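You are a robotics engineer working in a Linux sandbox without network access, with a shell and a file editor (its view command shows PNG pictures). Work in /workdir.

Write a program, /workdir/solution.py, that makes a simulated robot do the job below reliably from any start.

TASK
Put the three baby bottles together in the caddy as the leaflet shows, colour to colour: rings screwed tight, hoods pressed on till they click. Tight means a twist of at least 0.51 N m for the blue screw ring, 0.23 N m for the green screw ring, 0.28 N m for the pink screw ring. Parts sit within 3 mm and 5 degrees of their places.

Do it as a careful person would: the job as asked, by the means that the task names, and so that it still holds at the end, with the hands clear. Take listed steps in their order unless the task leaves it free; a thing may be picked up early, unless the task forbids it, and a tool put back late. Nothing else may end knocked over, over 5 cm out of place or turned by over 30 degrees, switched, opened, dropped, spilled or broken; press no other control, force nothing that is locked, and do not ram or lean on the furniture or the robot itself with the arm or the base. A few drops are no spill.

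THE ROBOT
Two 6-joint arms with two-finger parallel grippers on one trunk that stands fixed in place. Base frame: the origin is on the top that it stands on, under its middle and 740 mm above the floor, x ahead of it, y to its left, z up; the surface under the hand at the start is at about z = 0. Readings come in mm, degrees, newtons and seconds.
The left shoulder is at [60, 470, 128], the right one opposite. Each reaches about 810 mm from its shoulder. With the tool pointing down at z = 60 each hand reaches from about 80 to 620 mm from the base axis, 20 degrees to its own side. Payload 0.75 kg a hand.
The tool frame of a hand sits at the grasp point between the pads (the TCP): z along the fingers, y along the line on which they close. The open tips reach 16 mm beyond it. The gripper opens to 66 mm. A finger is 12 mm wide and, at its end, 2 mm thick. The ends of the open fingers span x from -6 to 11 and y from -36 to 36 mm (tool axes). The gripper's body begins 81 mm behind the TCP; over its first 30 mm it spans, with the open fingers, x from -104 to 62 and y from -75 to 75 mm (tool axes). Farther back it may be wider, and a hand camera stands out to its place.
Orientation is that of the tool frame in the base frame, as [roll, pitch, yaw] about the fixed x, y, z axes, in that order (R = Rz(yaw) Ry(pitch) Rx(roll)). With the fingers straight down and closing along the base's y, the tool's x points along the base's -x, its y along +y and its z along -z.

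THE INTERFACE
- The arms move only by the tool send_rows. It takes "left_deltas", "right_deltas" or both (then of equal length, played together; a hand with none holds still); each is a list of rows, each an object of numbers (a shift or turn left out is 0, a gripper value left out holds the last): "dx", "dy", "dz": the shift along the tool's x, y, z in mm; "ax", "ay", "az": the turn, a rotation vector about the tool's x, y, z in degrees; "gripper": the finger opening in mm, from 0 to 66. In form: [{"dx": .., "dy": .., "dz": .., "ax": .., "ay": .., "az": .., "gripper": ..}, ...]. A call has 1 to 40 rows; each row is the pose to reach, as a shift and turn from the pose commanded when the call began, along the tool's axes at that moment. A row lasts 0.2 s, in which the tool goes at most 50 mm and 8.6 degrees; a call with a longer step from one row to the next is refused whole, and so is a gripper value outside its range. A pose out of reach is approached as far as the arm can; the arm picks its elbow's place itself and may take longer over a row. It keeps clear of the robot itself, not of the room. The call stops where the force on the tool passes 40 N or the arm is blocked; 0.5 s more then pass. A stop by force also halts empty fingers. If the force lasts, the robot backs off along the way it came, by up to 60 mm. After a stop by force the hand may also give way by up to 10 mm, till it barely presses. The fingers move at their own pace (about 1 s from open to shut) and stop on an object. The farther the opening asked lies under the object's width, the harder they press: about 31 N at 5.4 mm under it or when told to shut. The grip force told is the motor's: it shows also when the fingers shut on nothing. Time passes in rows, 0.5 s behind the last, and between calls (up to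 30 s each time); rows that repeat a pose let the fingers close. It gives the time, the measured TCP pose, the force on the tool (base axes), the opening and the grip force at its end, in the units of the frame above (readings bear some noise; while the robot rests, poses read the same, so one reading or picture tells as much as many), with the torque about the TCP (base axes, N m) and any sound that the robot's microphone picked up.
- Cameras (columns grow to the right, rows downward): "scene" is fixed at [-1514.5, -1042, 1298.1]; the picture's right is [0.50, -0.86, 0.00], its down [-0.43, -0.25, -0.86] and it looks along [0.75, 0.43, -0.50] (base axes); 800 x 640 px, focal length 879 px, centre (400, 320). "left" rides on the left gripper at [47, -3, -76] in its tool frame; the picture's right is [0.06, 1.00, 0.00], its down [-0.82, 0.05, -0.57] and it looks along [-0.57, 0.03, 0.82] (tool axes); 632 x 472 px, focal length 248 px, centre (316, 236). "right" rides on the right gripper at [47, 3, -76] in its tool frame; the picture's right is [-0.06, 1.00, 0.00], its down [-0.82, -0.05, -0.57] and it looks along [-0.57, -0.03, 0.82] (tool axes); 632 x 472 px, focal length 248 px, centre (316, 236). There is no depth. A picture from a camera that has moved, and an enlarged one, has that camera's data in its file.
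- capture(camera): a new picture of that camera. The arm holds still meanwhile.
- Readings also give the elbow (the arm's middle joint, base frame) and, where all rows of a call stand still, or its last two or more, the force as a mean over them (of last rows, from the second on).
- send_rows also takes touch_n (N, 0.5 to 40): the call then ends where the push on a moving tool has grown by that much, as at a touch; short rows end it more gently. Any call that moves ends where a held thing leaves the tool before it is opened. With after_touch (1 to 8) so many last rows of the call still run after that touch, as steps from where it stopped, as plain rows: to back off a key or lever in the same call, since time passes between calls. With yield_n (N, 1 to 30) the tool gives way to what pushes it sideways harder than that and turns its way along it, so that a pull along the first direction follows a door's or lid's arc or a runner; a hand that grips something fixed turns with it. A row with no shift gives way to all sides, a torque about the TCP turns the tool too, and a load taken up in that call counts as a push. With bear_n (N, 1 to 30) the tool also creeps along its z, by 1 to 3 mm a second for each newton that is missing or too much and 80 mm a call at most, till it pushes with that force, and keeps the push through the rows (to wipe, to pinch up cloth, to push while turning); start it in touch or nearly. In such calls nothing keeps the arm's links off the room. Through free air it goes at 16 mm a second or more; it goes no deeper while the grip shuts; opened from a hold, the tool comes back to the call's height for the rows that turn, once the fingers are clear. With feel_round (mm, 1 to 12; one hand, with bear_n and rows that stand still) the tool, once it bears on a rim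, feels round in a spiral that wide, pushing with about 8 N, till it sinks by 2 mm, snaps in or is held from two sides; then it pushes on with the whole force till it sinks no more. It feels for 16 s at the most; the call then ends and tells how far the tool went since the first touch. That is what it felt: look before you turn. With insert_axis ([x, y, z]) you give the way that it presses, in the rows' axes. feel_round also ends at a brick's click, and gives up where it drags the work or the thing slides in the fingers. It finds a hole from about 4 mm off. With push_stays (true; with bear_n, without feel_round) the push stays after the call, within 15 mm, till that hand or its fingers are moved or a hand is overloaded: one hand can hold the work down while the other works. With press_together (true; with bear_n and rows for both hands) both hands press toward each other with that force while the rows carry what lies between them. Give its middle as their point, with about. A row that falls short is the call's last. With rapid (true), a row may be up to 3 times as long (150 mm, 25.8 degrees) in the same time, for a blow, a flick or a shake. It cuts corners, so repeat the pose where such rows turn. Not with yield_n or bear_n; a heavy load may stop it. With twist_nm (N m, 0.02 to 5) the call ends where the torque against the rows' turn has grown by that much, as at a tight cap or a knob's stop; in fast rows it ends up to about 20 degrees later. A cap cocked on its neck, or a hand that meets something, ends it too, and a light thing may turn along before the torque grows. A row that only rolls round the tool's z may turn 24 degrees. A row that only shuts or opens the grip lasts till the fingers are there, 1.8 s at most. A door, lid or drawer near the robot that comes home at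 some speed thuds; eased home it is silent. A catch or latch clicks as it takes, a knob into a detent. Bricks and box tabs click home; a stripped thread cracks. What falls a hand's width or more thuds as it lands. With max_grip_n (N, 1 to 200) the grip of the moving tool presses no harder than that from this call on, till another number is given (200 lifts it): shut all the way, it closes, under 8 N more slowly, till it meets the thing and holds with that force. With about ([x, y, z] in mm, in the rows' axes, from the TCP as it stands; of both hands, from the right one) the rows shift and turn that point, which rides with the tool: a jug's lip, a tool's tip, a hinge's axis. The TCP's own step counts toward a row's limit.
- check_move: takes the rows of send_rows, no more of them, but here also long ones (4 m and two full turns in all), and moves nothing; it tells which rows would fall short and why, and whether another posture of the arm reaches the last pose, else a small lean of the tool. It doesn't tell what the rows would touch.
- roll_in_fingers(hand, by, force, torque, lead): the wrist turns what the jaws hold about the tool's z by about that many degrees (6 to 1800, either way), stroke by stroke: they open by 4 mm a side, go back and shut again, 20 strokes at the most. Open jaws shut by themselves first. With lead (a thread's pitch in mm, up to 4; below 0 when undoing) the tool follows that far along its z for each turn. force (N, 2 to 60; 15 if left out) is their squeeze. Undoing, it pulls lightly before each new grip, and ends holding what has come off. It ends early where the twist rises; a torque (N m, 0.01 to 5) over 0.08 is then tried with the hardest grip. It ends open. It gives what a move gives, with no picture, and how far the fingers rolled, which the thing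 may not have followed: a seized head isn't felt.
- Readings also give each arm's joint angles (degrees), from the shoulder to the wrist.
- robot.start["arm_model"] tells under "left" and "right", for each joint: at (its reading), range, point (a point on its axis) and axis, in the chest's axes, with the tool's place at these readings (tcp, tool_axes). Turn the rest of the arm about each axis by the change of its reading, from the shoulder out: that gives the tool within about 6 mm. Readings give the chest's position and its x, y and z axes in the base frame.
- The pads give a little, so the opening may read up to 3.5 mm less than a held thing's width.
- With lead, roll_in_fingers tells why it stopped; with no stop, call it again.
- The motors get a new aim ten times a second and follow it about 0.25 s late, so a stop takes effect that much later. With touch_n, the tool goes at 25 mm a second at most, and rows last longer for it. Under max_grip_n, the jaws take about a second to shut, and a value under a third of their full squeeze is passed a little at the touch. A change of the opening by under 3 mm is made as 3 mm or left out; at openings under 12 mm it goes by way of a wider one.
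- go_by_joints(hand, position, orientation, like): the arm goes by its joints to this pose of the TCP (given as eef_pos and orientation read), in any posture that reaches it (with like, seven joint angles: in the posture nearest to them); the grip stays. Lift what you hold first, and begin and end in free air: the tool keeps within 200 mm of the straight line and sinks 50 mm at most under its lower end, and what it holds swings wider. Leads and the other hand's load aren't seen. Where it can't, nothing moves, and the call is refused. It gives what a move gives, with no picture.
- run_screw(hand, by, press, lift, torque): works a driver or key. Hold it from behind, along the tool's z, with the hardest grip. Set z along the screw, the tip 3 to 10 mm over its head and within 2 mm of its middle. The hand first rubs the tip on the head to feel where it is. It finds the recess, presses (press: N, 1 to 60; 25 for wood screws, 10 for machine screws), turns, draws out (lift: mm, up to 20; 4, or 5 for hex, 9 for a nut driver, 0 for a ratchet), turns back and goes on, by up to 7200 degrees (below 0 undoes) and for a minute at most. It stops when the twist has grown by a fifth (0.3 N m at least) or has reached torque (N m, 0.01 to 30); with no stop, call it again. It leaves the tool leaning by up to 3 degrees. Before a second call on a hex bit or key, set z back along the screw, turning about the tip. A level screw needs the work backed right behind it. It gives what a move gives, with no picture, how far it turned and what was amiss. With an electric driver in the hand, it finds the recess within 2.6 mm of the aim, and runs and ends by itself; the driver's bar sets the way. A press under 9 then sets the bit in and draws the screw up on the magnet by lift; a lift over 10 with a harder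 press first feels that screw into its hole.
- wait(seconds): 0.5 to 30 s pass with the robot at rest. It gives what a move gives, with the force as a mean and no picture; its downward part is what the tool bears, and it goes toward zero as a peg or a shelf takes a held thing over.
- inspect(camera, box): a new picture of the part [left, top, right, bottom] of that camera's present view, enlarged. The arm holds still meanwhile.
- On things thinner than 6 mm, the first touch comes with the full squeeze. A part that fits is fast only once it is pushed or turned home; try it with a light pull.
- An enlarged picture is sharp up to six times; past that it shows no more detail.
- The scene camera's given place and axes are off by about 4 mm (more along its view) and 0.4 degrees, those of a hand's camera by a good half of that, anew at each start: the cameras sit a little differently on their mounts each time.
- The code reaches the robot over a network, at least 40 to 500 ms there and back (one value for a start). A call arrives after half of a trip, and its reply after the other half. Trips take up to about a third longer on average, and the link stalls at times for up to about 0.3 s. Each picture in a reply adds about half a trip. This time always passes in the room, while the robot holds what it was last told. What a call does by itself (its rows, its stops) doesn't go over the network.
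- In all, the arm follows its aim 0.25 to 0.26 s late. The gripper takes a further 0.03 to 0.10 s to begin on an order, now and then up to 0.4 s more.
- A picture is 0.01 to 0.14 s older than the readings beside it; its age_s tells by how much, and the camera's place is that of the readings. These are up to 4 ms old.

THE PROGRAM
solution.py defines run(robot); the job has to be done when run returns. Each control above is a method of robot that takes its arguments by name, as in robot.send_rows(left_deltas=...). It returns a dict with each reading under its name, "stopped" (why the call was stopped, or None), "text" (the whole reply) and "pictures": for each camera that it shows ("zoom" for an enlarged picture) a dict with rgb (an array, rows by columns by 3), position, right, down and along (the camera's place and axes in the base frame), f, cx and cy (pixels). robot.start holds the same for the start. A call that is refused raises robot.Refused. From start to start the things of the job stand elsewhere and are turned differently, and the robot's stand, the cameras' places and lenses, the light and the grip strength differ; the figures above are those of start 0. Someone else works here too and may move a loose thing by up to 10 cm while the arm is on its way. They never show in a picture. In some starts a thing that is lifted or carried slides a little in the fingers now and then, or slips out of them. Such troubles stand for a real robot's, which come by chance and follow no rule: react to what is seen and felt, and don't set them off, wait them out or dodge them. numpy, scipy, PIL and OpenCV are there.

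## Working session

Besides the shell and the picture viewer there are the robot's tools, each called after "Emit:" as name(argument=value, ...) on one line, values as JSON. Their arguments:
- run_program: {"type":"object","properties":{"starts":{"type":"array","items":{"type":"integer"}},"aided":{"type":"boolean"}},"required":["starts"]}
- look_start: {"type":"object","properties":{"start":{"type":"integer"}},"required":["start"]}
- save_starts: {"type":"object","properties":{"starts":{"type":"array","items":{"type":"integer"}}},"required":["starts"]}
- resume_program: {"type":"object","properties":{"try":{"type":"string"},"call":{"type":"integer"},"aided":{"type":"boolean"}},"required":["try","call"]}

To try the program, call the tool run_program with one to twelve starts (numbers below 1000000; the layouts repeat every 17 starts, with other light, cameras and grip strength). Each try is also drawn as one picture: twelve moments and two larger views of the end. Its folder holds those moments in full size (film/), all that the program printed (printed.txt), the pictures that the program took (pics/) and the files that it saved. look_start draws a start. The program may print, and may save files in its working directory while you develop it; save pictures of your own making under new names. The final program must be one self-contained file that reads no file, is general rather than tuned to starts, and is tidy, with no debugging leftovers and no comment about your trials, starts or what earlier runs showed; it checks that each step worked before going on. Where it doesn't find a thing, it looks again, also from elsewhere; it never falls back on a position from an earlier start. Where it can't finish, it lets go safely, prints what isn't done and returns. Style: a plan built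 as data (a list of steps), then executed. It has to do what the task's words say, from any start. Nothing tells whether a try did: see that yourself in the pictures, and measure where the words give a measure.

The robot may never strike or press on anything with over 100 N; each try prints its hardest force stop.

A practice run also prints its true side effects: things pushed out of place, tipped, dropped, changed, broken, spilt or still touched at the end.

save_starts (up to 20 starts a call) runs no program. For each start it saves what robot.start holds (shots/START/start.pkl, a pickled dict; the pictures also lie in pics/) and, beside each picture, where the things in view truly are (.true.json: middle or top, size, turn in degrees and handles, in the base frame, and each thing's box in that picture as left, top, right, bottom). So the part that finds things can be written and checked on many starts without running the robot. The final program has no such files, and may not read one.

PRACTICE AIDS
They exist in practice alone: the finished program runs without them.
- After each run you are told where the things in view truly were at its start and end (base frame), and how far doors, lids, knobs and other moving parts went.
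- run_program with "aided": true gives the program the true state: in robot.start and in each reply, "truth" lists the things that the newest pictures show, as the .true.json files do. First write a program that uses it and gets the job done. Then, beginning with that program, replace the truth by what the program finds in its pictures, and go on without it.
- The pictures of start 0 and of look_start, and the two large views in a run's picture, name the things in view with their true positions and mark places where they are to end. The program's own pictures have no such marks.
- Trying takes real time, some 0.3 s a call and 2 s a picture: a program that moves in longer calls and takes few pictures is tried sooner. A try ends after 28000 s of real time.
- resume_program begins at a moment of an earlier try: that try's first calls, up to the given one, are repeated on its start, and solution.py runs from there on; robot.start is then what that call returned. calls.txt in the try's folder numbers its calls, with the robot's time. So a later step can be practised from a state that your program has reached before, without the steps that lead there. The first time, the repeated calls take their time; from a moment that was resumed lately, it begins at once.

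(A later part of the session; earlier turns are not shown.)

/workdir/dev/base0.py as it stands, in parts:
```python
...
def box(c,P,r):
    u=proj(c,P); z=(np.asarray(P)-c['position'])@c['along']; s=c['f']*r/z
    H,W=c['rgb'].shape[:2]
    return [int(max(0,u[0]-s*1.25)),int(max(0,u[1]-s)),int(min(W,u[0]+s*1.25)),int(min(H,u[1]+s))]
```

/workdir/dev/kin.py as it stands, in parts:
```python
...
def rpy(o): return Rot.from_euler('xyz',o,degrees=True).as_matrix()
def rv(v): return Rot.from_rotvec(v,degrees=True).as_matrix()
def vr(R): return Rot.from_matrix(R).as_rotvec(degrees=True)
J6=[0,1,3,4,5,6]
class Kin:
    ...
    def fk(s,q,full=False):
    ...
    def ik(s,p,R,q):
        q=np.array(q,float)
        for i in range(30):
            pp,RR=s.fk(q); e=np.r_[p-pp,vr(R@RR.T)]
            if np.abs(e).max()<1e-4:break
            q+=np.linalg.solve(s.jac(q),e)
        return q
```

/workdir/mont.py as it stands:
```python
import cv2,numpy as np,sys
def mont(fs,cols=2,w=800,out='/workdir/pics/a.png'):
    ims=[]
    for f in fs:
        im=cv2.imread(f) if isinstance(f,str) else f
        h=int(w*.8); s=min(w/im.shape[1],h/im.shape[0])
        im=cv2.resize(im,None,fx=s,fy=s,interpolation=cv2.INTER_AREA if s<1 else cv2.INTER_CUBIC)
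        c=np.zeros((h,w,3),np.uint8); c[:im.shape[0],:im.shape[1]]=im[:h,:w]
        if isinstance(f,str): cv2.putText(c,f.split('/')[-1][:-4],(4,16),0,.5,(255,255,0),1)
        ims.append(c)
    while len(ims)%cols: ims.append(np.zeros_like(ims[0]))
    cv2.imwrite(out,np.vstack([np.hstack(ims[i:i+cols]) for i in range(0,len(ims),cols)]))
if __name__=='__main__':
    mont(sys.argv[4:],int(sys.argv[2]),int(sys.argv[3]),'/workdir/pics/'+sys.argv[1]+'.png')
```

```bash
cd /workdir; cat dev/kin.py > dev/base1.py; cat >> dev/base1.py <<'E'
DOWN=np.diag([-1.,1,-1])
def down(yaw=0,tilt=0): return rv([0,0,yaw])@rv([0,tilt,0])@DOWN
KEYS=['dx','dy','dz','ax','ay','az']
class Arm:
    def __init__(s,rig,h,off=None):
        s.g=rig; s.h=h; s.k=Kin(rig.r.start,h); s.off=np.zeros(6) if off is None else np.array(off)
        s.fr=np.array([.15,1.0,.55,.25,.25,.28]); s.bias=np.array([0,.3,.05,0,0,0])
        s.qc=s.q()
    def q(s):
        S=s.g.last; return s.k.ik(np.array(S[s.h+'_eef_pos']),rpy(S[s.h+'_orientation']),np.array(S[s.h+'_joint angles'])[J6])
    def pose(s): return s.k.fk(s.q()+s.off)
    def rows(s,qs,grip=None):
        p0,R0=s.k.fk(s.qc); out=[]
        for q in qs:
            p,R=s.k.fk(q); row=dict(zip(KEYS,map(float,np.r_[R0.T@(p-p0),vr(R0.T@R)])))
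            if grip is not None: row['gripper']=grip
            out.append(row)
        return out
    def send(s,qs,grip=None,**k):
        rows=s.rows(qs,grip); s.qc=qs[-1]
        return s.g.call('send_rows',**{s.h+'_deltas':rows},**k)
    def line(s,p,R,step=30,rstep=6,hold=0,grip=None,say=True,**k):
        q=s.q(); p0,R0=s.k.fk(q+s.off); p=np.array(p,float); a=vr(R0.T@R)
        n=int(max(1,np.ceil(np.linalg.norm(p-p0)/step),np.ceil(np.linalg.norm(a)/rstep)))
        qs=[]; sl=s.qc-q+s.bias
        for i in range(1,n+1):
            qn=s.k.ik(p0+(p-p0)*i/n,R0@rv(a*i/n),q+s.off)-s.off; d=qn-q
            w=np.clip(abs(d)/.04,0,1); sl=(1-w)*np.clip(sl,-s.fr,s.fr)*.7+w*np.sign(d)*s.fr
            q=qn; qs.append(q+sl-s.bias)
        r=s.send(qs+qs[-1:]*hold,grip,**k)
        pp,RR=s.pose()
        if say: print(s.g.n,s.h[0],p,'err',pp-p,vr(RR@R.T),'dq',d,'e',s.q()-q,'F',r[s.h+'_contact_force'],r['stopped'] or '')
        return r
    def sync(s,p,R):
        q=s.k.ik(np.array(p,float),R,s.q()+s.off)-s.off; p,R=s.k.fk(q)
        r=s.g.call('go_by_joints',hand=s.h,position=p.tolist(),orientation=Rot.from_matrix(R).as_euler('xyz',degrees=True).tolist(),like=np.insert(q,2,0).tolist())
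        s.qc=q; print('sync',s.q()-q,r['time_s'],r['stopped'])
class Rig:
    def __init__(s,robot):
        s.r=robot; s.last=robot.start; s.log=[]; s.n=0; s.truth=robot.start.get('truth')
    def call(s,name,**k):
        r=getattr(s.r,name)(**k); s.n+=1
        if 'left_eef_pos' in r: s.last=r
        s.truth=r.get('truth',s.truth)
        s.log.append(dict(n=s.n,name=name,args=k,state={a:b for a,b in s.last.items() if a not in('pictures',)},reply={a:b for a,b in r.items() if a!='pictures'}))
        return r
    def save(s): pickle.dump(s.log,open('log.pkl','wb'))
E
cat dev/base1.py > solution.py; cat >> solution.py <<'E'
def run(robot):
    g=Rig(robot); L=Arm(g,'left'); A=Arm(g,'right')
    L.sync([300,400,280],down())
    A.sync([300,-250,280],down())
    rng=np.random.default_rng(0)
    for P in ([330,-100,230],[200,-300,230],[400,-400,230],[300,0,230]):
        p=np.array(P,float)
        A.line(p,down()); A.line(p,down())
        p=p-[0,0,40]; A.line(p,down(),step=10); A.line(p,down())
        for i in range(4):
            p=p+rng.normal(0,1.5,3); A.line(p,down(),hold=i%2)
        p=p-[0,0,20]; A.line(p,down(),step=4)
        p=p+[0,0,60]; A.line(p,down(),step=20)
    g.save()
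E
```

```text
(no output)
```

Emit:
run_program(starts=[14,3], aided=true)

```text
start 14: the program crashed; ended at 0 s after 1 calls; force stops 0; side effects: none; picture: runs/007_start14/film.png
truly, at the start (base frame, mm): bottle caddy middle [332.0, -25.0, 17.0], turned -94.0 degrees; blue baby bottle middle [330.0, -273.0, 53.0], turned 10.0 degrees; bottle teat middle [256.0, 233.0, 20.0], turned -163.0 degrees; green baby bottle middle [176.0, -80.0, 53.0], turned -137.0 degrees; bottle teat middle [197.0, 5.0, 20.0], turned 69.0 degrees; pink baby bottle middle [435.0, -298.0, 53.0], turned -64.0 degrees; bottle teat middle [230.0, 109.0, 20.0], turned -54.0 degrees; blue screw ring middle [397.0, 216.0, 8.0], turned 137.0 degrees; blue bottle hood middle [229.0, -277.0, 26.0], turned -165.0 degrees; green screw ring middle [432.0, 102.0, 8.0], turned 38.0 degrees; green bottle hood middle [364.0, -540.0, 26.0], turned -125.0 degrees; pink screw ring middle [418.0, 372.0, 8.0], turned -166.0 degrees; pink bottle hood middle [346.0, -369.0, 26.0], turned 48.0 degrees; baby bottle leaflet middle [602.0, 36.0, 133.0], turned -94.0 degrees
truly, at the end (base frame, mm): bottle caddy middle [332.0, -25.0, 17.0], turned -94.0 degrees; blue baby bottle middle [330.0, -273.0, 53.0], turned 10.0 degrees; bottle teat middle [256.0, 233.0, 20.0], turned -163.0 degrees; green baby bottle middle [176.0, -80.0, 53.0], turned -137.0 degrees; bottle teat middle [197.0, 5.0, 20.0], turned 69.0 degrees; pink baby bottle middle [435.0, -298.0, 53.0], turned -64.0 degrees; bottle teat middle [230.0, 109.0, 20.0], turned -54.0 degrees; blue screw ring middle [397.0, 216.0, 8.0], turned 137.0 degrees; blue bottle hood middle [229.0, -277.0, 26.0], turned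 -165.0 degrees; green screw ring middle [432.0, 102.0, 8.0], turned 38.0 degrees; green bottle hood middle [364.0, -540.0, 26.0], turned -125.0 degrees; pink screw ring middle [418.0, 372.0, 8.0], turned -166.0 degrees; pink bottle hood middle [346.0, -369.0, 26.0], turned 48.0 degrees; baby bottle leaflet middle [602.0, 36.0, 133.0], turned -94.0 degrees
Traceback (most recent call last):
  File "solution.py", line 82, in run
    L.sync([300,400,280],down())
    ~~~~~~^^^^^^^^^^^^^^^^^^^^^^
  File "solution.py", line 68, in sync
    r=s.g.call('go_by_joints',hand=s.h,position=p.tolist(),orientation=Rot.from_matrix(R).as_euler('xyz',degrees=True).tolist(),like=np.insert(q,2,0).tolist())
  File "solution.py", line 74, in call
    r=getattr(s.r,name)(**k); s.n+=1
Refused: -2683.8185361200635 is not a number from -1000 to 1000

start 3: the program ran to its end; ended at 49 s after 42 calls; force stops 0; side effects: none; picture: runs/007_start3/film.png
truly, at the start (base frame, mm): bottle caddy middle [273.0, -8.0, 17.0], turned -1.0 degrees; blue baby bottle middle [278.0, -378.0, 53.0], turned 47.0 degrees; bottle teat middle [429.0, 282.0, 20.0], turned 145.0 degrees; green baby bottle middle [383.0, -159.0, 53.0], turned -60.0 degrees; bottle teat middle [219.0, 300.0, 20.0], turned 3.0 degrees; pink baby bottle middle [52.0, -313.0, 53.0], turned 37.0 degrees; bottle teat middle [175.0, 386.0, 20.0], turned -20.0 degrees; blue screw ring middle [417.0, 101.0, 8.0], turned -160.0 degrees; blue bottle hood middle [289.0, -166.0, 26.0], turned 155.0 degrees; green screw ring middle [284.0, 135.0, 8.0], turned 54.0 degrees; green bottle hood middle [365.0, -418.0, 26.0], turned 71.0 degrees; pink screw ring middle [328.0, 219.0, 8.0], turned 153.0 degrees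; pink bottle hood middle [565.0, -250.0, 26.0], turned 148.0 degrees; baby bottle leaflet middle [611.0, 34.0, 133.0], turned -93.0 degrees
truly, at the end (base frame, mm): bottle caddy middle [273.0, -8.0, 17.0], turned -1.0 degrees; blue baby bottle middle [278.0, -378.0, 53.0], turned 47.0 degrees; bottle teat middle [429.0, 282.0, 20.0], turned 145.0 degrees; green baby bottle middle [383.0, -159.0, 53.0], turned -60.0 degrees; bottle teat middle [219.0, 300.0, 20.0], turned 3.0 degrees; pink baby bottle middle [52.0, -313.0, 53.0], turned 37.0 degrees; bottle teat middle [175.0, 386.0, 20.0], turned -20.0 degrees; blue screw ring middle [417.0, 101.0, 8.0], turned -160.0 degrees; blue bottle hood middle [289.0, -166.0, 26.0], turned 155.0 degrees; green screw ring middle [284.0, 135.0, 8.0], turned 54.0 degrees; green bottle hood middle [365.0, -418.0, 26.0], turned 71.0 degrees; pink screw ring middle [328.0, 219.0, 8.0], turned 153.0 degrees; pink bottle hood middle [565.0, -250.0, 26.0], turned 148.0 degrees; baby bottle leaflet middle [611.0, 34.0, 133.0], turned -93.0 degrees
.39 -0.12  0.01 -0.11] F [13.2, 3.1, 3.4] 
29 r [ 398.46 -400.86  188.98] err [ 0.54 -0.44 -2.98] [ 0.   0.5 -0.3] dq [ 0.02 -0.83 -0.01  0.12 -0.1   0.11] e [-0.15  0.48  0.02  0.1  -0.01  0.14] F [7.9, 2.1, 1.0] 
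30 r [ 399.27 -400.54  189.51] err [-0.67 -0.26 -2.41] [-0.3  0.6  0. ] dq [ 0.17 -0.33 -0.29 -0.1   0.13 -0.11] e [ 0.08  0.35  0.06 -0.17  0.24  0.1 ] F [-2.0, -0.9, -8.2] 
31 r [ 399.27 -400.54  169.51] err [-1.17  0.04 -5.71] [-0.1  1.3  0.2] dq [-0.02  0.07  0.6   0.04 -0.8  -0.02] e [-0.05  0.84  0.12  0.16  0.33 -0.28] F [3.0, 0.8, 4.7] 
32 r [ 399.27 -400.54  229.51] err [-0.27 -0.56 -4.41] [-0.3  0.7 -0.1] dq [ 0.01 -0.25 -2.85 -0.04  2.78  0.06] e [ 0.01  0.43  0.35 -0.15 -0.03  0.11] F [-1.2, -1.1, -7.8] 
33 r [300.   0. 230.] err [  2.2  -2.3 -12.3] [-1.3   0.5  -0.19] dq [  2.2   15.1  -28.43  -0.03  13.29   2.2 ] e [-0.27 -1.94  6.32 -0.17 -3.   -0.15] F [-5.8, -11.6, -4.6] 
34 r [300.   0. 230.] err [  0.3  -0.2 -16.6] [-1.6   0.7  -0.29] dq [ 0.27  2.59 -7.65  0.17  3.67  0.15] e [-0.   -2.29  7.98 -0.11 -3.94  0.24] F [3.4, 6.9, 3.9] 
35 r [300.   0. 190.] err [  0.9   0.6 -15. ] [-1.6   0.8   0.11] dq [ 0.   -1.74  4.7   0.03 -3.54 -0.09] e [-0.05  1.61  0.03 -0.02  0.15 -0.17] F [12.5, 26.3, 7.3] 
36 r [300.   0. 190.] err [  1.3   2.7 -10.5] [-0.7  0.5 -0.2] dq [ 0.05 -1.61 -0.03  0.02 -0.15  0.17] e [-0.04  1.49 -0.65  0.13  0.    0.18] F [11.2, 22.2, 6.7] 
37 r [299.02  -0.19 191.18] err [  0.78   0.29 -13.58] [-1.6   0.6  -0.09] dq [ 0.13 -1.63  0.67 -0.13  0.11 -0.1 ] e [ 0.01  1.45  0.04 -0.19  0.2   0.06] F [12.6, 25.7, 6.8] 
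38 r [301.26  -2.08 193.45] err [  0.04   0.28 -11.65] [-1.4   1.    0.21] dq [-0.32 -1.5  -0.39  0.19  0.2  -0.37] e [-0.08  1.46 -0.34  0.25  0.59 -0.24] F [5.0, 12.7, -0.2] 
39 r [303.28  -0.91 193.84] err [ 0.22  0.01 -8.34] [-1.   0.4  0.1] dq [-0.06 -0.6  -1.3  -0.25  0.19  0.1 ] e [ 0.02  0.78  0.22 -0.11  0.07 -0.11] F [-4.4, -9.3, -8.2] 
40 r [302.81   1.28 196.78] err [-0.91 -0.18 -9.18] [-0.9  0.6 -0.1] dq [ 0.13  0.35 -2.86  0.11  1.45  0.26] e [ 0.03  0.34  1.19  0.13 -0.46  0.16] F [-2.9, -9.6, -0.8] 
41 r [302.81   1.28 176.78] err [  0.79  -0.18 -14.68] [-1.7   0.6   0.21] dq [-0.01 -0.67  1.9  -0.04 -1.59 -0.05] e [ 0.01  1.49  0.17 -0.26  0.12 -0.24] F [13.3, 25.6, 7.5] 
42 r [302.81   1.28 236.78] err [ -5.41  -8.78 -17.48] [-1.5   0.9   0.01] dq [   -0.   -1073.77  2143.57     0.04 -1070.24     0.02] e [    0.04  1067.56 -2131.75     0.16  1065.93     0.14] F [13.1, 23.7, 8.8]
```

```bash
cd /workdir; cat runs/007_start14/printed.txt | cut -c1-175; head -22 runs/007_start3/printed.txt | cut -c1-175
```

```text
Traceback (most recent call last):
  File "solution.py", line 82, in run
    L.sync([300,400,280],down())
    ~~~~~~^^^^^^^^^^^^^^^^^^^^^^
  File "solution.py", line 68, in sync
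    r=s.g.call('go_by_joints',hand=s.h,position=p.tolist(),orientation=Rot.from_matrix(R).as_euler('xyz',degrees=True).tolist(),like=np.insert(q,2,0).tolist())
  File "solution.py", line 74, in call
    r=getattr(s.r,name)(**k); s.n+=1
Refused: -2683.8185361200635 is not a number from -1000 to 1000
sync [ 0.2   1.27 -0.1   0.04 -0.35  0.2 ] 1.5 None
sync [ 0.07  1.85 -0.45 -0.05 -0.13  0.15] 2.8 None
3 r [ 330. -100.  230.] err [ 0.8 -1.6 -9.5] [-1.1   0.9   0.11] dq [ 1.44  4.72 -5.76 -0.03  0.83  1.42] e [-0.23  0.7   0.76  0.07 -0.04 -0.33] F [-10.5, -14.4, -9.1] 
4 r [ 330. -100.  230.] err [ 1.3 -0.  -7.1] [-1.1  0.5  0.1] dq [ 0.23 -0.7  -0.76 -0.07  0.04  0.33] e [-0.02  0.95 -0.1  -0.25  0.33 -0.16] F [-3.0, -5.5, -8.6] 
5 r [ 330. -100.  190.] err [ -0.4  -0.7 -10.5] [-1.1   0.9  -0.29] dq [ 0.01 -0.3   2.03  0.06 -2.02  0.03] e [-0.05  0.93  0.58  0.08 -0.1   0.24] F [12.7, 15.9, 4.4] 
6 r [ 330. -100.  190.] err [ 0.1 -1.4 -8.6] [-1.3   0.6   0.01] dq [ 0.05 -0.93 -0.58 -0.08  0.1  -0.24] e [ 0.01  0.85  0.34 -0.28  0.21  0.01] F [-2.2, -3.1, -6.8] 
7 r [ 330.19 -100.2   190.96] err [-0.29  0.1  -7.86] [-0.8  0.7  0. ] dq [-0.04 -0.87 -0.51  0.28 -0.03 -0.04] e [-0.    0.8   0.28  0.09 -0.02 -0.01] F [-2.1, -2.9, -6.7] 
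8 r [ 330.35 -101.    191.5 ] err [ 1.05 -0.1  -7.3 ] [-0.8  0.7  0. ] dq [-0.07 -0.92 -0.2  -0.09  0.06 -0.07] e [-0.15  0.94 -0.03  0.09  0.16 -0.16] F [3.3, 4.5, -3.4] 
9 r [332.3  -99.58 190.45] err [ 0.2  -1.22 -4.85] [-0.7  0.4  0. ] dq [ 0.06 -0.43 -0.54 -0.09 -0.09  0.07] e [-0.07  0.43  0.28 -0.09  0.1  -0.07] F [-1.7, -4.3, -5.2] 
10 r [ 330.4  -100.52  190.51] err [ 0.1   0.52 -7.61] [-0.6  0.6  0. ] dq [ 0.19 -0.84  0.34  0.09 -0.31  0.19] e [-0.03  0.76  0.3   0.13 -0.22 -0.03] F [8.8, 10.7, 3.2] 
11 r [ 330.4  -100.52  170.51] err [ 0.3  -1.58 -5.11] [-0.9  0.4  0. ] dq [ 0.01 -0.14  0.81 -0.03 -0.88  0.01] e [-0.06  0.55  0.14 -0.21  0.27 -0.04] F [7.2, 10.4, 4.4] 
12 r [ 330.4  -100.52  230.51] err [ 0.5   0.82 -9.91] [-0.9   0.7   0.11] dq [ 0.01  0.3  -3.59  0.05  3.05  0.02] e [-0.    0.88  0.56  0.03 -0.3  -0.11] F [-9.7, -14.7, -8.
13 r [ 200. -300.  230.] err [-0.4 -0.4 -1.5] [-0.3  0.2  0. ] dq [-0.75 -5.79  4.32  0.    1.33 -0.74] e [ 0.05  0.13  0.19 -0.04  0.04  0.05] F [5.4, 7.8, 4.2] 
14 r [ 200. -300.  230.] err [-0.7 -1.3 -0.7] [-0.1  0.1  0. ] dq [-0.05 -0.13 -0.19  0.04 -0.04 -0.05] e [-0.09 -0.19  0.27  0.01  0.06 -0.09] F [0.4, -0.6, -5.6] 
15 r [ 200. -300.  190.] err [-0.3 -0.4 -3.2] [-0.8  0.7  0. ] dq [ 0.02  0.24  1.71 -0.   -1.98  0.02] e [-0.03  0.72  0.09  0.03  0.26 -0.04] F [1.7, 0.1, 6.6] 
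16 r [ 200. -300.  190.] err [-0.5 -0.2 -1.6] [-0.4  0.  -0.1] dq [ 0.03 -0.72 -0.09 -0.03 -0.26  0.04] e [ 0.3   0.16  0.19 -0.25 -0.04  0.43] F [0.5, -1.0, -6.1] 
17 r [ 196.51 -300.33  188.13] err [-0.61 -0.17 -0.73] [ 0.2  0.  -0. ] dq [ 0.36 -0.61  0.5   0.25 -0.2   0.23] e [-0.02 -0.2   0.28  0.13 -0.24 -0.03] F [6.4, 7.5, 5.2] 
18 r [ 195.41 -301.14  187.66] err [-0.71 -0.66  0.44] [-0.  -0.3  0. ] dq [ 0.11 -0.06 -0.01 -0.13  0.22  0.12] e [ 0.26 -0.33  0.16 -0.24 -0.01  0.28] F [6.6, 5.7, 1.8] 
19 r [ 196.03 -299.58  187.46] err [ 0.17  0.08 -3.46] [-0.4  0.5  0. ] dq [-0.13  0.66 -0.36  0.24 -0.12 -0.15] e [-0.15  0.56  0.26  0.14 -0.19 -0.17] F [-5.8, -5.0, -3.9] 
20 r [ 198.08 -300.58  187.99] err [-0.08 -1.22 -0.39] [-0.1 -0.  -0. ] dq [-0.43 -0.47 -0.42 -0.14  0.27 -0.41] e [-0.13 -0.14  0.18 -0.06  0.04 -0.12] F [-1.0, 1.9, -7.6] 
21 r [ 198.08 -300.58  167.99] err [-1.08 -1.52 -4.19] [-0.7  0.5  0. ] dq [ 0.03  0.18  0.63  0.01 -0.82  0.02] e [ 0.02  0.4   0.52 -0.06 -0.06  0.03] F [2.1, 0.4, 6.0] 
22 r [ 198.08 -300.58  227.99] err [-0.88 -1.12 -0.39] [ 0.1  0.2 -0. ] dq [-0.   -0.09 -3.    0.01  2.87 -0.  ] e [-0.21 -0.24  0.25  0.22  0.04 -0.2 ] F [0.6, 1.2, -7.7] 
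```

```bash
cd /workdir; cat > dev/base2.py <<'E'
import numpy as np, pickle
from scipy.spatial.transform import Rotation as Rot
np.set_printoptions(precision=2,suppress=True,linewidth=170)
def rpy(o): return Rot.from_euler('xyz',o,degrees=True).as_matrix()
def rv(v): return Rot.from_rotvec(v,degrees=True).as_matrix()
def vr(R): return Rot.from_matrix(R).as_rotvec(degrees=True)
def ry(a): c,s=np.cos(np.radians(a)),np.sin(np.radians(a)); return np.array([[c,0,s],[0,1,0],[-s,0,c]])
def rz(a): c,s=np.cos(np.radians(a)),np.sin(np.radians(a)); return np.array([[c,-s,0],[s,c,0],[0,0,1]])
J6=[0,1,3,4,5,6]
class Kin:
    def __init__(s,h):
        s.sg=-1 if h=='left' else 1; s.S=np.array([60,-470.*s.sg,128]); s.E=np.array([59.6,0,300.]); s.L=199.8
        s.lo=np.array([-175,-104,2,-175,-105,-175.]); s.hi=np.array([175,70,178,175,126,175.])
    def chain(s,q):
        R1=rz(s.sg*q[0]); R2=R1@ry(q[1]); R3=R2@ry(q[2]); R4=R3@rz(s.sg*q[3]); R5=R4@ry(q[4]); R=R5@rz(s.sg*q[5])
        e=s.S+R2@s.E; w=e+300*R3[:,2]
        return w+s.L*R[:,2],R,np.array([s.S,s.S,e,w,w,w]),np.array([s.sg*R1[:,2],R1[:,1],R1[:,1],s.sg*R3[:,2],R4[:,1],s.sg*R[:,2]])
    def fk(s,q): return s.chain(q)[:2]
    def ik(s,p,R,seed):
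        w=p-s.L*R[:,2]-s.S; az=np.degrees(np.arctan2(w[1],w[0])); d=np.linalg.norm(w); a=np.linalg.norm(s.E)
        if d>a+300-.5: raise ValueError('reach')
        up=np.arctan2(np.hypot(*w[:2]),w[2])-np.arccos((a*a+d*d-9e4)/(2*a*d))
        q2=np.degrees(up-np.arctan2(s.E[0],s.E[2])); q3=np.degrees(up+np.pi-np.arccos((a*a+9e4-d*d)/(600*a)))-q2
        M=(rz(az)@ry(q2+q3)).T@R; out=[]
        for f in(1,-1):
            out.append(np.array([s.sg*az,q2,q3,s.sg*np.degrees(np.arctan2(f*M[1,2],f*M[0,2])),f*np.degrees(np.arccos(np.clip(M[2,2],-1,1))),s.sg*np.degrees(np.arctan2(f*M[2,1],-f*M[2,0]))]))
        return min(out,key=lambda q:abs(q-seed)[3:5].sum())
    def grav(s,q):
        p,R,P,A=s.chain(q); com=[(P[1]+P[2])/2,(P[2]+P[4])/2,P[4]*.5+p*.5]
        return np.array([sum(np.cross(c-P[i],[0,0,-9.81*mm/1000])@A[i] for c,mm,fi in zip(com,[1.2,1.2,.9],[1,2,5]) if i<=fi) for i in range(6)])
DOWN=np.diag([-1.,1,-1])
def down(yaw=0,tilt=0): return rv([0,0,yaw])@rv([0,tilt,0])@DOWN
KEYS=['dx','dy','dz','ax','ay','az']
class Arm:
    def __init__(s,rig,h,off=None):
        s.g=rig; s.h=h; s.k=Kin(h); s.off=np.zeros(6) if off is None else np.array(off)
        s.fr=np.array([.15,.9,.5,.25,.25,.28]); s.bias=np.array([0,.3,.05,0,0,0])
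        s.qc=s.q(); s.data=[]
    def q(s):
        S=s.g.last; return s.k.ik(np.array(S[s.h+'_eef_pos']),rpy(S[s.h+'_orientation']),np.array(S[s.h+'_joint angles'])[J6])
    def pose(s): return s.k.fk(s.q()+s.off)
    def rows(s,qs,grip=None):
        p0,R0=s.k.fk(s.qc); out=[]
        for q in qs:
            p,R=s.k.fk(q); row=dict(zip(KEYS,map(float,np.r_[R0.T@(p-p0),vr(R0.T@R)])))
            if grip is not None: row['gripper']=grip
            out.append(row)
        return out
    def send(s,qs,grip=None,**k):
        rows=s.rows(qs,grip); q0=s.q(); qc0=s.qc; s.qc=qs[-1]
        r=s.g.call('send_rows',**{s.h+'_deltas':rows},**k)
        s.g.log[-1].update(h=s.h,q0=q0,qc0=qc0,qs=qs,q=s.q())
        return r
    def grip(s,w,n=1,**k):
        r=s.send([s.qc]*n,w,**k); print(s.g.n,'grip',r[s.h+'_finger_gap'],r[s.h+'_grasp_force'],r['stopped'] or '',extra(r)); return r
    def line(s,p,R,step=30,rstep=6,hold=0,grip=None,say=True,**k):
        q=s.q(); p0,R0=s.k.fk(q+s.off); p=np.array(p,float); a=vr(R0.T@R)
        n=int(max(1,np.ceil(np.linalg.norm(p-p0)/step),np.ceil(np.linalg.norm(a)/rstep)))
        qs=[]; sl=s.qc-q+s.bias
        for i in range(1,n+1):
            qn=s.k.ik(p0+(p-p0)*i/n,R0@rv(a*i/n),q+s.off)-s.off; d=qn-q
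            w=np.clip(abs(d)/.04,0,1); sl=(1-w)*np.clip(sl,-s.fr,s.fr)*.7+w*np.sign(d)*s.fr
            q=qn; qs.append(q+sl-s.bias)
        r=s.send(qs+qs[-1:]*hold,grip,**k)
        pp,RR=s.pose()
        if say: print(s.g.n,s.h[0],p,'err',pp-p,vr(RR@R.T),'F',r[s.h+'_contact_force'],r[s.h+'_torque'],r['stopped'] or '',extra(r))
        return r
    def settle(s,p,R,tol=.7,ztol=2,n=5):
        for i in range(n):
            e=s.pose()[0]-p
            if np.hypot(*e[:2])<tol and abs(e[2])<ztol: break
            s.line(p,R,say=False)
        print(s.g.n,'settled',i,s.pose()[0]-p)
    def sync(s,p,R):
        q=s.k.ik(np.array(p,float),R,s.q()+s.off)-s.off; p,R=s.k.fk(q)
        r=s.g.call('go_by_joints',hand=s.h,position=p.tolist(),orientation=Rot.from_matrix(R).as_euler('xyz',degrees=True).tolist(),like=np.insert(q,2,0).tolist())
        s.qc=q; print(s.g.n,'sync',s.q()-q,r['time_s'],r['stopped'])
def extra(r): return {k:v for k,v in r.items() if not k.startswith(('left_','right_','chest','head','left joints','right joints')) and k not in('text','truth','pictures','stopped','time_s')} or ''
class Rig:
    def __init__(s,robot):
        s.r=robot; s.last=robot.start; s.log=[]; s.n=0; s.truth=robot.start.get('truth')
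    def call(s,name,**k):
        r=getattr(s.r,name)(**k); s.n+=1
        if 'left_eef_pos' in r: s.last=r
        s.truth=r.get('truth',s.truth)
        s.log.append(dict(n=s.n,name=name,args=k,state={a:b for a,b in s.last.items() if a not in('pictures',)},reply={a:b for a,b in r.items() if a!='pictures'}))
        return r
    def save(s): pickle.dump(s.log,open('log.pkl','wb'))
    def find(s,name,near=None):
        T=[t for t in s.truth if all(w in t['name'] for w in name.split())]
        return min(T,key=lambda t:np.linalg.norm(np.array(t['centre'][:2])-(0 if near is None else np.array(near[:2]))))
    def show(s,name,near=None):
        t=s.find(name,near); print('     ',t['name'],t['centre'],'yaw',t['yaw'],'tilt',t['tilt'],t['foot_top_z']); return np.array(t['centre'])
E
cat dev/base2.py > solution.py; cat >> solution.py <<'E'
def run(robot):
  g=Rig(robot)
  try:
    L=Arm(g,'left',[0.06,-1.02,1.18,0.96,-1.43,-0.37]); A=Arm(g,'right',[0.59,0.28,0,-1.5,-0.25,0.7])
    L.sync([300,400,280],down()); A.sync([330,-273,220],down())
    e=np.array([np.cos(np.radians(-94)),np.sin(np.radians(-94)),0]); cup={c:np.array([332,-25,0])+e*84*i for c,i in(('blue',-1),('green',0),('pink',1))}
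    Z=np.array([0,0,1.])
    for col,P,yaw in (('pink',[435,-298,0],0),('green',[176,-80,0],60)):
        P=np.array(P,float); R=down(yaw)
        A.line(np.r_[A.pose()[0][:2],190],A.pose()[1]); A.line(P+190*Z,R); A.line(P+135*Z,R); A.settle(P+135*Z,R); g.call('capture',camera='right')
        z=78 if col=='pink' else 104
        A.line(P+z*Z,R,step=12); A.settle(P+z*Z,R); A.grip(0); g.show(col+' baby')
        A.line(P+(z+120)*Z,R,step=20); g.show(col+' baby'); g.call('capture',camera='right')
        T=cup[col]+(z+48)*Z; A.line(cup[col]+(z+120)*Z,R); A.line(T,R,step=15); A.settle(T,R)
        c=g.show(col+' baby'); g.call('capture',camera='right')
        T[:2]+=(cup[col]-c)[:2]; A.settle(T,R); g.show(col+' baby')
        for d in (12,20,28,34,40,46,54,62):
            A.line(T-d*Z,R,step=4); g.show(col+' baby')
        g.show('caddy')
        p,R1=A.pose(); A.line(p,rz(-20)@R1); g.show(col+' baby'); g.show('caddy')
        A.line(p+12*Z,rz(-20)@R1,step=4); g.show(col+' baby'); g.show('caddy')
        A.line(p-3*Z,R1,step=4); g.show(col+' baby'); g.show('caddy')
        A.grip(66); g.show(col+' baby'); A.line(np.r_[p[:2],200],R1,step=20); g.show(col+' baby'); g.call('capture',camera='right')
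  finally: g.save()
E
```

```text
(no output)
```

Emit:
run_program(starts=[14], aided=true)

```text
start 14: the program ran to its end; ended at 103 s after 92 calls; force stops 1, the hardest at 40 N; side effects: none; picture: runs/008_start14/film.png
truly, at the start (base frame, mm): bottle caddy middle [332.0, -25.0, 17.0], turned -94.0 degrees; blue baby bottle middle [330.0, -273.0, 53.0], turned 10.0 degrees; bottle teat middle [256.0, 233.0, 20.0], turned -163.0 degrees; green baby bottle middle [176.0, -80.0, 53.0], turned -137.0 degrees; bottle teat middle [197.0, 5.0, 20.0], turned 69.0 degrees; pink baby bottle middle [435.0, -298.0, 53.0], turned -64.0 degrees; bottle teat middle [230.0, 109.0, 20.0], turned -54.0 degrees; blue screw ring middle [397.0, 216.0, 8.0], turned 137.0 degrees; blue bottle hood middle [229.0, -277.0, 26.0], turned -165.0 degrees; green screw ring middle [432.0, 102.0, 8.0], turned 38.0 degrees; green bottle hood middle [364.0, -540.0, 26.0], turned -125.0 degrees; pink screw ring middle [418.0, 372.0, 8.0], turned -166.0 degrees; pink bottle hood middle [346.0, -369.0, 26.0], turned 48.0 degrees; baby bottle leaflet middle [602.0, 36.0, 133.0], turned -94.0 degrees
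truly, at the end (base frame, mm): bottle caddy middle [332.0, -25.0, 17.0], turned -94.0 degrees; blue baby bottle middle [330.0, -273.0, 53.0], turned 10.0 degrees; bottle teat middle [256.0, 233.0, 20.0], turned -163.0 degrees; green baby bottle middle [332.0, -25.0, 63.0], turned -136.0 degrees; bottle teat middle [197.0, 5.0, 20.0], turned 69.0 degrees; pink baby bottle middle [327.0, -109.0, 63.0], turned -73.0 degrees; bottle teat middle [230.0, 109.0, 20.0], turned -54.0 degrees; blue screw ring middle [397.0, 216.0, 8.0], turned 137.0 degrees; blue bottle hood middle [229.0, -277.0, 26.0], turned -165.0 degrees; green screw ring middle [432.0, 102.0, 8.0], turned 38.0 degrees; green bottle hood middle [364.0, -540.0, 26.0], turned -125.0 degrees; pink screw ring middle [418.0, 372.0, 8.0], turned -166.0 degrees; pink bottle hood middle [346.0, -369.0, 26.0], turned 48.0 degrees; baby bottle leaflet middle [602.0, 36.0, 133.0], turned -94.0 degrees
 -25.0, 63.0] yaw -136.0 tilt 1 [10.0, 116.0]
83 r [333. -25. 112.] err [-0.41 -0.25  4.99] [ 0.27 -0.15  0.1 ] F [6.6, 13.2, 15.0] [-0.57, 0.27, -0.05]  
      green baby bottle [332.0, -24.0, 63.0] yaw -135.0 tilt 0 [10.0, 116.0]
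84 r [333. -25. 106.] err [-0.22  0.16 10.99] [ 0.62 -0.34  0.12] F [5.1, 7.8, 27.9] [-0.62, 0.27, 0.09]  
      green baby bottle [332.0, -24.0, 63.0] yaw -135.0 tilt 0 [10.0, 116.0]
85 r [333. -25.  98.] err [ 0.57  0.57 18.91] [ 1.27 -0.82  0.05] F [4.7, 6.9, 36.3] [-0.7, 0.44, 0.06]  
      green baby bottle [333.0, -24.0, 63.0] yaw -135.0 tilt 1 [9.0, 116.0]
86 r [333. -25.  90.] err [ 0.86  0.37 27.31] [ 1.8  -1.11  0.07] F [-1.1, -0.9, 5.0] [0.15, -0.12, -0.01] stopped in row 7 (right hand): the force on the tool passed its limit at 40 N (the readings are from after the stop); the commanded pose is now the measured one {'stops so far': '1, the hardest at 40 N', 'stopped in row 7 (right hand)': 'the force on the tool passed its limit at 40 N (the readings are from after the stop); the commanded pose is now the measured one'}
      green baby bottle [333.0, -24.0, 63.0] yaw -135.0 tilt 1 [10.0, 117.0]
      bottle caddy [332.0, -25.0, 17.0] yaw -94.0 tilt 0 [0.0, 34.0]
87 r [333.86 -24.63 117.31] err [-0.32 -0.3  18.88] [ 0.59 -0.44  0.14] F [-1.9, -5.4, -8.4] [0.24, -0.07, 0.0]  {'stops so far': '1, the hardest at 40 N'}
      green baby bottle [333.0, -24.0, 82.0] yaw -155.0 tilt 1 [29.0, 135.0]
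      bottle caddy [332.0, -25.0, 17.0] yaw -94.0 tilt 0 [0.0, 34.0]
88 r [333.86 -24.63 129.31] err [ 0.3   0.93 16.77] [ 1.08 -0.55  0.02] F [0.6, 2.3, -5.5] [0.07, -0.15, -0.05]  {'stops so far': '1, the hardest at 40 N'}
      green baby bottle [334.0, -22.0, 92.0] yaw -155.0 tilt 0 [39.0, 145.0]
      bottle caddy [332.0, -25.0, 17.0] yaw -94.0 tilt 0 [0.0, 34.0]
89 r [333.86 -24.63 114.31] err [ 0.26 -0.43 23.4 ] [ 1.4  -0.56 -0.12] F [8.0, 13.7, 9.4] [-0.58, 0.28, 0.0]  {'stops so far': '1, the hardest at 40 N'}
      green baby bottle [334.0, -23.0, 84.0] yaw -135.0 tilt 0 [30.0, 137.0]
      bottle caddy [332.0, -25.0, 17.0] yaw -94.0 tilt 0 [0.0, 34.0]
90 grip 65.9 0.0  {'stops so far': '1, the hardest at 40 N'}
      green baby bottle [332.0, -25.0, 63.0] yaw -136.0 tilt 0 [10.0, 116.0]
91 r [333.86 -24.63 200.  ] err [-0.92 -2.96 36.4 ] [ 2.71 -1.91 -0.12] F [-12.2, -20.3, -11.1] [0.25, -0.06, 0.06]  {'stops so far': '1, the hardest at 40 N'}
      green baby bottle [332.0, -25.0, 63.0] yaw -136.0 tilt 0 [10.0, 116.0]
```

```bash
cd /workdir; cat runs/008_start14/printed.txt | cut -c1-200; python3 mont.py a 3 632 runs/008_start14/pics/0[0-9][1-9]_right.png runs/008_start14/pics/0[1-9]0_right.png
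```

```text
1 sync [ 0.03  1.39 -0.15  0.14  0.03 -0.07] 1.9 None
2 sync [ 0.21  1.79 -0.16 -0.25 -0.03  0.26] 2.9 None
3 r [ 332.55 -270.68  190.  ] err [-0.91 -0.47 -4.73] [-0.49  0.8  -0.28] F [2.4, 1.2, 5.6] [-0.15, 0.27, 0.01]  
4 r [ 435. -298.  190.] err [-1.09 -0.04 -7.3 ] [-0.39  1.12  0.09] F [-12.9, -6.0, -5.9] [0.07, -0.2, 0.01]  
5 r [ 435. -298.  135.] err [-0.87 -1.42 -5.17] [-0.55  0.83 -0.05] F [2.6, 2.0, 4.8] [0.0, 0.25, 0.0]  
10 settled 4 [-0.39 -0.52 -5.19]
12 r [ 435. -298.   78.] err [-2.67 -0.99 -6.68] [-0.47  1.07  0.3 ] F [3.0, 1.0, 5.1] [-0.2, 0.21, 0.0]  
17 settled 4 [-0.37 -0.87 -4.58]
18 grip 48.6 32.3  
      pink baby bottle [435.0, -298.0, 53.0] yaw -64.0 tilt 0 [0.0, 106.0]
19 r [ 435. -298.  198.] err [ -0.86  -0.43 -10.59] [-0.59  1.21 -0.13] F [-0.6, -0.1, -7.6] [0.02, -0.26, 0.02]  
      pink baby bottle [434.0, -298.0, 167.0] yaw -64.0 tilt 1 [114.0, 220.0]
21 r [ 326.14 -108.8   198.  ] err [ -0.04  -3.37 -10.25] [-1.04  0.61  0.1 ] F [-9.5, -13.0, -7.1] [0.28, -0.17, 0.02]  
22 r [ 326.14 -108.8   126.  ] err [-2.56 -2.   -7.98] [-0.91  0.94 -0.18] F [2.2, 2.0, 4.4] [-0.19, 0.24, 0.01]  
27 settled 4 [-1.16 -0.05 -4.76]
      pink baby bottle [325.0, -108.0, 100.0] yaw -64.0 tilt 0 [47.0, 153.0]
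33 settled 4 [-0.49 -0.36 -3.86]
      pink baby bottle [327.0, -109.0, 101.0] yaw -64.0 tilt 0 [48.0, 154.0]
34 r [ 327.28 -109.59  114.  ] err [-1.56 -1.59 -3.66] [-0.4   0.36  0.07] F [2.2, 2.2, 6.2] [-0.33, 0.12, 0.0]  
      pink baby bottle [326.0, -110.0, 89.0] yaw -64.0 tilt 0 [36.0, 142.0]
35 r [ 327.28 -109.59  106.  ] err [-1.43 -0.32 -8.07] [-0.89  0.66 -0.09] F [2.1, 3.7, 5.3] [-0.08, 0.29, -0.01]  
      pink baby bottle [326.0, -109.0, 77.0] yaw -64.0 tilt 1 [23.0, 130.0]
36 r [ 327.28 -109.59   98.  ] err [-1.47 -0.72 -4.96] [-0.59  0.47  0.13] F [7.0, 10.0, 2.7] [-0.18, 0.22, 0.0]  
      pink baby bottle [326.0, -109.0, 72.0] yaw -64.0 tilt 0 [19.0, 125.0]
37 r [ 327.28 -109.59   92.  ] err [-1.1  -0.41 -1.95] [-0.28  0.18 -0.05] F [4.5, 7.4, 3.5] [-0.24, 0.32, 0.03]  
      pink baby bottle [327.0, -109.0, 69.0] yaw -64.0 tilt 0 [15.0, 122.0]
38 r [ 327.28 -109.59   86.  ] err [-1.33 -1.03 -1.76] [-0.48  0.48  0.07] F [-1.1, -0.3, 14.3] [-0.32, 0.17, 0.07]  
      pink baby bottle [327.0, -110.0, 63.0] yaw -64.0 tilt 0 [10.0, 116.0]
39 r [ 327.28 -109.59   80.  ] err [-0.45 -0.52  3.94] [-0.18  0.28 -0.13] F [-0.5, 1.1, 21.8] [-0.33, 0.31, 0.04]  
      pink baby bottle [327.0, -109.0, 63.0] yaw -65.0 tilt 1 [9.0, 116.0]
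40 r [ 327.28 -109.59   72.  ] err [-0.9  -0.29  7.57] [ 0.23 -0.4   0.31] F [-1.1, 1.5, 25.1] [-0.2, 0.48, 0.1]  
      pink baby bottle [327.0, -109.0, 63.0] yaw -67.0 tilt 1 [9.0, 117.0]
41 r [ 327.28 -109.59   64.  ] err [-1.34  0.8  12.05] [ 0.53 -0.29  0.32] F [-4.3, -4.0, 26.8] [-0.63, 0.22, 0.25]  
      pink baby bottle [326.0, -108.0, 63.0] yaw -68.0 tilt 0 [10.0, 116.0]
      bottle caddy [332.0, -25.0, 17.0] yaw -94.0 tilt 0 [0.0, 34.0]
42 r [ 325.94 -108.79   76.05] err [-0.29 -0.6  -0.68] [-0.05  0.09  0.4 ] F [-2.8, -5.2, 4.1] [0.28, -0.18, 0.04]  
      pink baby bottle [326.0, -108.0, 63.0] yaw -88.0 tilt 0 [10.0, 116.0]
      bottle caddy [332.0, -25.0, 17.0] yaw -94.0 tilt 0 [0.0, 34.0]
43 r [ 325.94 -108.79   88.05] err [-0.41 -1.39 -7.56] [-0.93  0.28  0.08] F [-2.0, -4.1, -7.1] [0.37, -0.2, 0.03]  
      pink baby bottle [326.0, -109.0, 68.0] yaw -89.0 tilt 1 [15.0, 122.0]
      bottle caddy [332.0, -25.0, 17.0] yaw -94.0 tilt 0 [0.0, 34.0]
44 r [ 325.94 -108.79   73.05] err [ 0.69 -1.12  0.79] [-0.09  0.19 -0.9 ] F [-0.1, -0.2, 17.7] [-0.23, -0.07, -0.13]  
      pink baby bottle [327.0, -109.0, 63.0] yaw -73.0 tilt 0 [10.0, 116.0]
      bottle caddy [332.0, -25.0, 17.0] yaw -94.0 tilt 0 [0.0, 34.0]
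45 grip 65.6 0.0  
      pink baby bottle [327.0, -109.0, 63.0] yaw -73.0 tilt 0 [10.0, 116.0]
46 r [ 325.94 -108.79  200.  ] err [  0.25  -0.66 -11.16] [-1.28  0.7   0.07] F [0.4, -2.2, -7.4] [0.31, -0.1, 0.0]  
      pink baby bottle [327.0, -109.0, 63.0] yaw -73.0 tilt 0 [10.0, 116.0]
48 r [ 326.19 -109.45  190.  ] err [-0.69 -0.8  -0.06] [-0.21  0.2   0.19] F [-3.7, -6.2, -4.3] [0.25, -0.14, -0.03]  
49 r [176. -80. 190.] err [-0.09 -0.66 -8.99] [-1.39  0.59 -0.1 ] F [5.3, 15.8, 3.2] [-0.31, 0.03, -0.01]  
50 r [176. -80. 135.] err [-1.49 -1.76 -5.85] [-1.21  0.31  0.26] F [1.5, 3.0, 6.1] [-0.23, 0.16, -0.01]  
55 settled 4 [-0.91 -0.46 -4.87]
57 r [176. -80. 104.] err [-0.27 -2.05 -5.74] [-1.2   0.13 -0.1 ] F [0.6, 2.3, 5.3] [-0.3, 0.18, -0.06]  
62 settled 4 [-0.29 -0.66 -4.85]
63 grip 33.0 32.2  
      green baby bottle [175.0, -78.0, 53.0] yaw -135.0 tilt 0 [0.0, 106.0]
64 r [176. -80. 224.] err [ 1.17  0.12 -9.06] [-1.27  0.18 -0.26] F [-3.9, -11.1, -8.1] [0.25, -0.16, 0.0]  
      green baby bottle [176.0, -80.0, 160.0] yaw -136.0 tilt 1 [107.0, 214.0]
66 r [332. -25. 224.] err [ -0.63   0.05 -10.85] [-1.07  0.93 -0.05] F [-12.0, -20.0, -10.0] [0.07, -0.19, -0.09]  
67 r [332. -25. 152.] err [ -0.04  -0.86 -14.51] [-1.57  0.65  0.02] F [14.7, 21.6, 4.4] [-0.16, 0.17, -0.03]  
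72 settled 4 [  0.36   0.15 -12.03]
      green baby bottle [331.0, -25.0, 86.0] yaw -135.0 tilt 1 [32.0, 139.0]
78 settled 4 [ -0.34   0.16 -10.33]
      green baby bottle [331.0, -25.0, 87.0] yaw -135.0 tilt 1 [34.0, 141.0]
79 r [333. -25. 140.] err [ 0.04 -0.19 -8.04] [-0.9   0.62 -0.13] F [10.6, 15.8, 5.5] [-0.25, 0.07, 0.04]  
      green baby bottle [332.0, -25.0, 78.0] yaw -135.0 tilt 1 [24.0, 131.0]
80 r [333. -25. 132.] err [  0.11  -0.44 -11.43] [-0.86  0.49  0.13] F [12.2, 18.9, 3.4] [-0.09, 0.16, 0.0]  
      green baby bottle [332.0, -25.0, 66.0] yaw -135.0 tilt 1 [13.0, 120.0]
81 r [333. -25. 124.] err [-0.6  -0.55 -6.62] [-0.69  0.39  0.16] F [11.6, 17.6, 8.0] [-0.32, 0.03, 0.03]  
      green baby bottle [332.0, -25.0, 63.0] yaw -135.0 tilt 1 [10.0, 117.0]
82 r [333. -25. 118.] err [-0.7  -0.55 -0.72] [-0.5   0.29 -0.23] F [9.0, 16.2, 12.0] [-0.44, 0.17, 0.03]  
      green baby bottle [332.0, -25.0, 63.0] yaw -136.0 tilt 1 [10.0, 116.0]
83 r [333. -25. 112.] err [-0.41 -0.25  4.99] [ 0.27 -0.15  0.1 ] F [6.6, 13.2, 15.0] [-0.57, 0.27, -0.05]  
      green baby bottle [332.0, -24.0, 63.0] yaw -135.0 tilt 0 [10.0, 116.0]
84 r [333. -25. 106.] err [-0.22  0.16 10.99] [ 0.62 -0.34  0.12] F [5.1, 7.8, 27.9] [-0.62, 0.27, 0.09]  
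      green baby bottle [332.0, -24.0, 63.0] yaw -135.0 tilt 0 [10.0, 116.0]
85 r [333. -25.  98.] err [ 0.57  0.57 18.91] [ 1.27 -0.82  0.05] F [4.7, 6.9, 36.3] [-0.7, 0.44, 0.06]  
      green baby bottle [333.0, -24.0, 63.0] yaw -135.0 tilt 1 [9.0, 116.0]
86 r [333. -25.  90.] err [ 0.86  0.37 27.31] [ 1.8  -1.11  0.07] F [-1.1, -0.9, 5.0] [0.15, -0.12, -0.01] stopped in row 7 (right hand): the force on the tool passed its limit at 40 N (the readings a
      green baby bottle [333.0, -24.0, 63.0] yaw -135.0 tilt 1 [10.0, 117.0]
      bottle caddy [332.0, -25.0, 17.0] yaw -94.0 tilt 0 [0.0, 34.0]
87 r [333.86 -24.63 117.31] err [-0.32 -0.3  18.88] [ 0.59 -0.44  0.14] F [-1.9, -5.4, -8.4] [0.24, -0.07, 0.0]  {'stops so far': '1, the hardest at 40 N'}
      green baby bottle [333.0, -24.0, 82.0] yaw -155.0 tilt 1 [29.0, 135.0]
      bottle caddy [332.0, -25.0, 17.0] yaw -94.0 tilt 0 [0.0, 34.0]
88 r [333.86 -24.63 129.31] err [ 0.3   0.93 16.77] [ 1.08 -0.55  0.02] F [0.6, 2.3, -5.5] [0.07, -0.15, -0.05]  {'stops so far': '1, the hardest at 40 N'}
      green baby bottle [334.0, -22.0, 92.0] yaw -155.0 tilt 0 [39.0, 145.0]
      bottle caddy [332.0, -25.0, 17.0] yaw -94.0 tilt 0 [0.0, 34.0]
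89 r [333.86 -24.63 114.31] err [ 0.26 -0.43 23.4 ] [ 1.4  -0.56 -0.12] F [8.0, 13.7, 9.4] [-0.58, 0.28, 0.0]  {'stops so far': '1, the hardest at 40 N'}
      green baby bottle [334.0, -23.0, 84.0] yaw -135.0 tilt 0 [30.0, 137.0]
      bottle caddy [332.0, -25.0, 17.0] yaw -94.0 tilt 0 [0.0, 34.0]
90 grip 65.9 0.0  {'stops so far': '1, the hardest at 40 N'}
      green baby bottle [332.0, -25.0, 63.0] yaw -136.0 tilt 0 [10.0, 116.0]
91 r [333.86 -24.63 200.  ] err [-0.92 -2.96 36.4 ] [ 2.71 -1.91 -0.12] F [-12.2, -20.3, -11.1] [0.25, -0.06, 0.06]  {'stops so far': '1, the hardest at 40 N'}
      green baby bottle [332.0, -25.0, 63.0] yaw -136.0 tilt 0 [10.0, 116.0][ WARN:0@0.130] global loadsave.cpp:275 findDecoder imread_('runs/008_start14/pics/0[1-9]0_right.png'): can't open/read file: check file path/integrity
Traceback (most recent call last):
  File "/workdir/mont.py", line 14, in <module>
    mont(sys.argv[4:],int(sys.argv[2]),int(sys.argv[3]),'/workdir/pics/'+sys.argv[1]+'.png')
    ~~~~^^^^^^^^^^^^^^^^^^^^^^^^^^^^^^^^^^^^^^^^^^^^^^^^^^^^^^^^^^^^^^^^^^^^^^^^^^^^^^^^^^^^
  File "/workdir/mont.py", line 6, in mont
    h=int(w*.8); s=min(w/im.shape[1],h/im.shape[0])
                         ^^^^^^^^
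AttributeError: 'NoneType' object has no attribute 'shape'
```

```bash
cd /workdir; sed -i "s/and k not in('text','truth','pictures','stopped','time_s')/and k not in('text','truth','pictures','stopped','time_s','stops so far') and not k.startswith('stopped')/" dev/base2.py; sed -n '/^def proj/,$p' dev/base0.py >> dev/base2.py; cat dev/base2.py > solution.py; cat >> solution.py <<'E'
def run(robot):
  g=Rig(robot)
  try:
    L=Arm(g,'left'); A=Arm(g,'right'); c=robot.start['pictures']['scene']
    L.sync([300,400,280],down()); A.sync([150,-760,200],down(-45))
    for h,arm,P in (('right',A,np.array([150,-760,200.])),):
      for k,(ax,gr) in enumerate([('y',66),('x',66),('x',50),('-x',25)]):
        v=P+[0,0,70]-c['position']; v/=np.linalg.norm(v)
        z=np.array([0,0,-1.]); z-=v*(v@z); z/=np.linalg.norm(z)
        R=np.c_[np.cross(v,z),v,z] if ax=='y' else np.c_[-v,np.cross(z,-v),z] if ax=='x' else np.c_[v,np.cross(z,v),z]
        if ax=='-x': R=np.c_[np.cross(-v,z),-v,z]
        arm.sync(P,R); arm.grip(gr)
        g.call('inspect',camera='scene',box=box(c,P-R[:,2]*100,135))
  finally: g.save()
E
```

```text
(no output)
```

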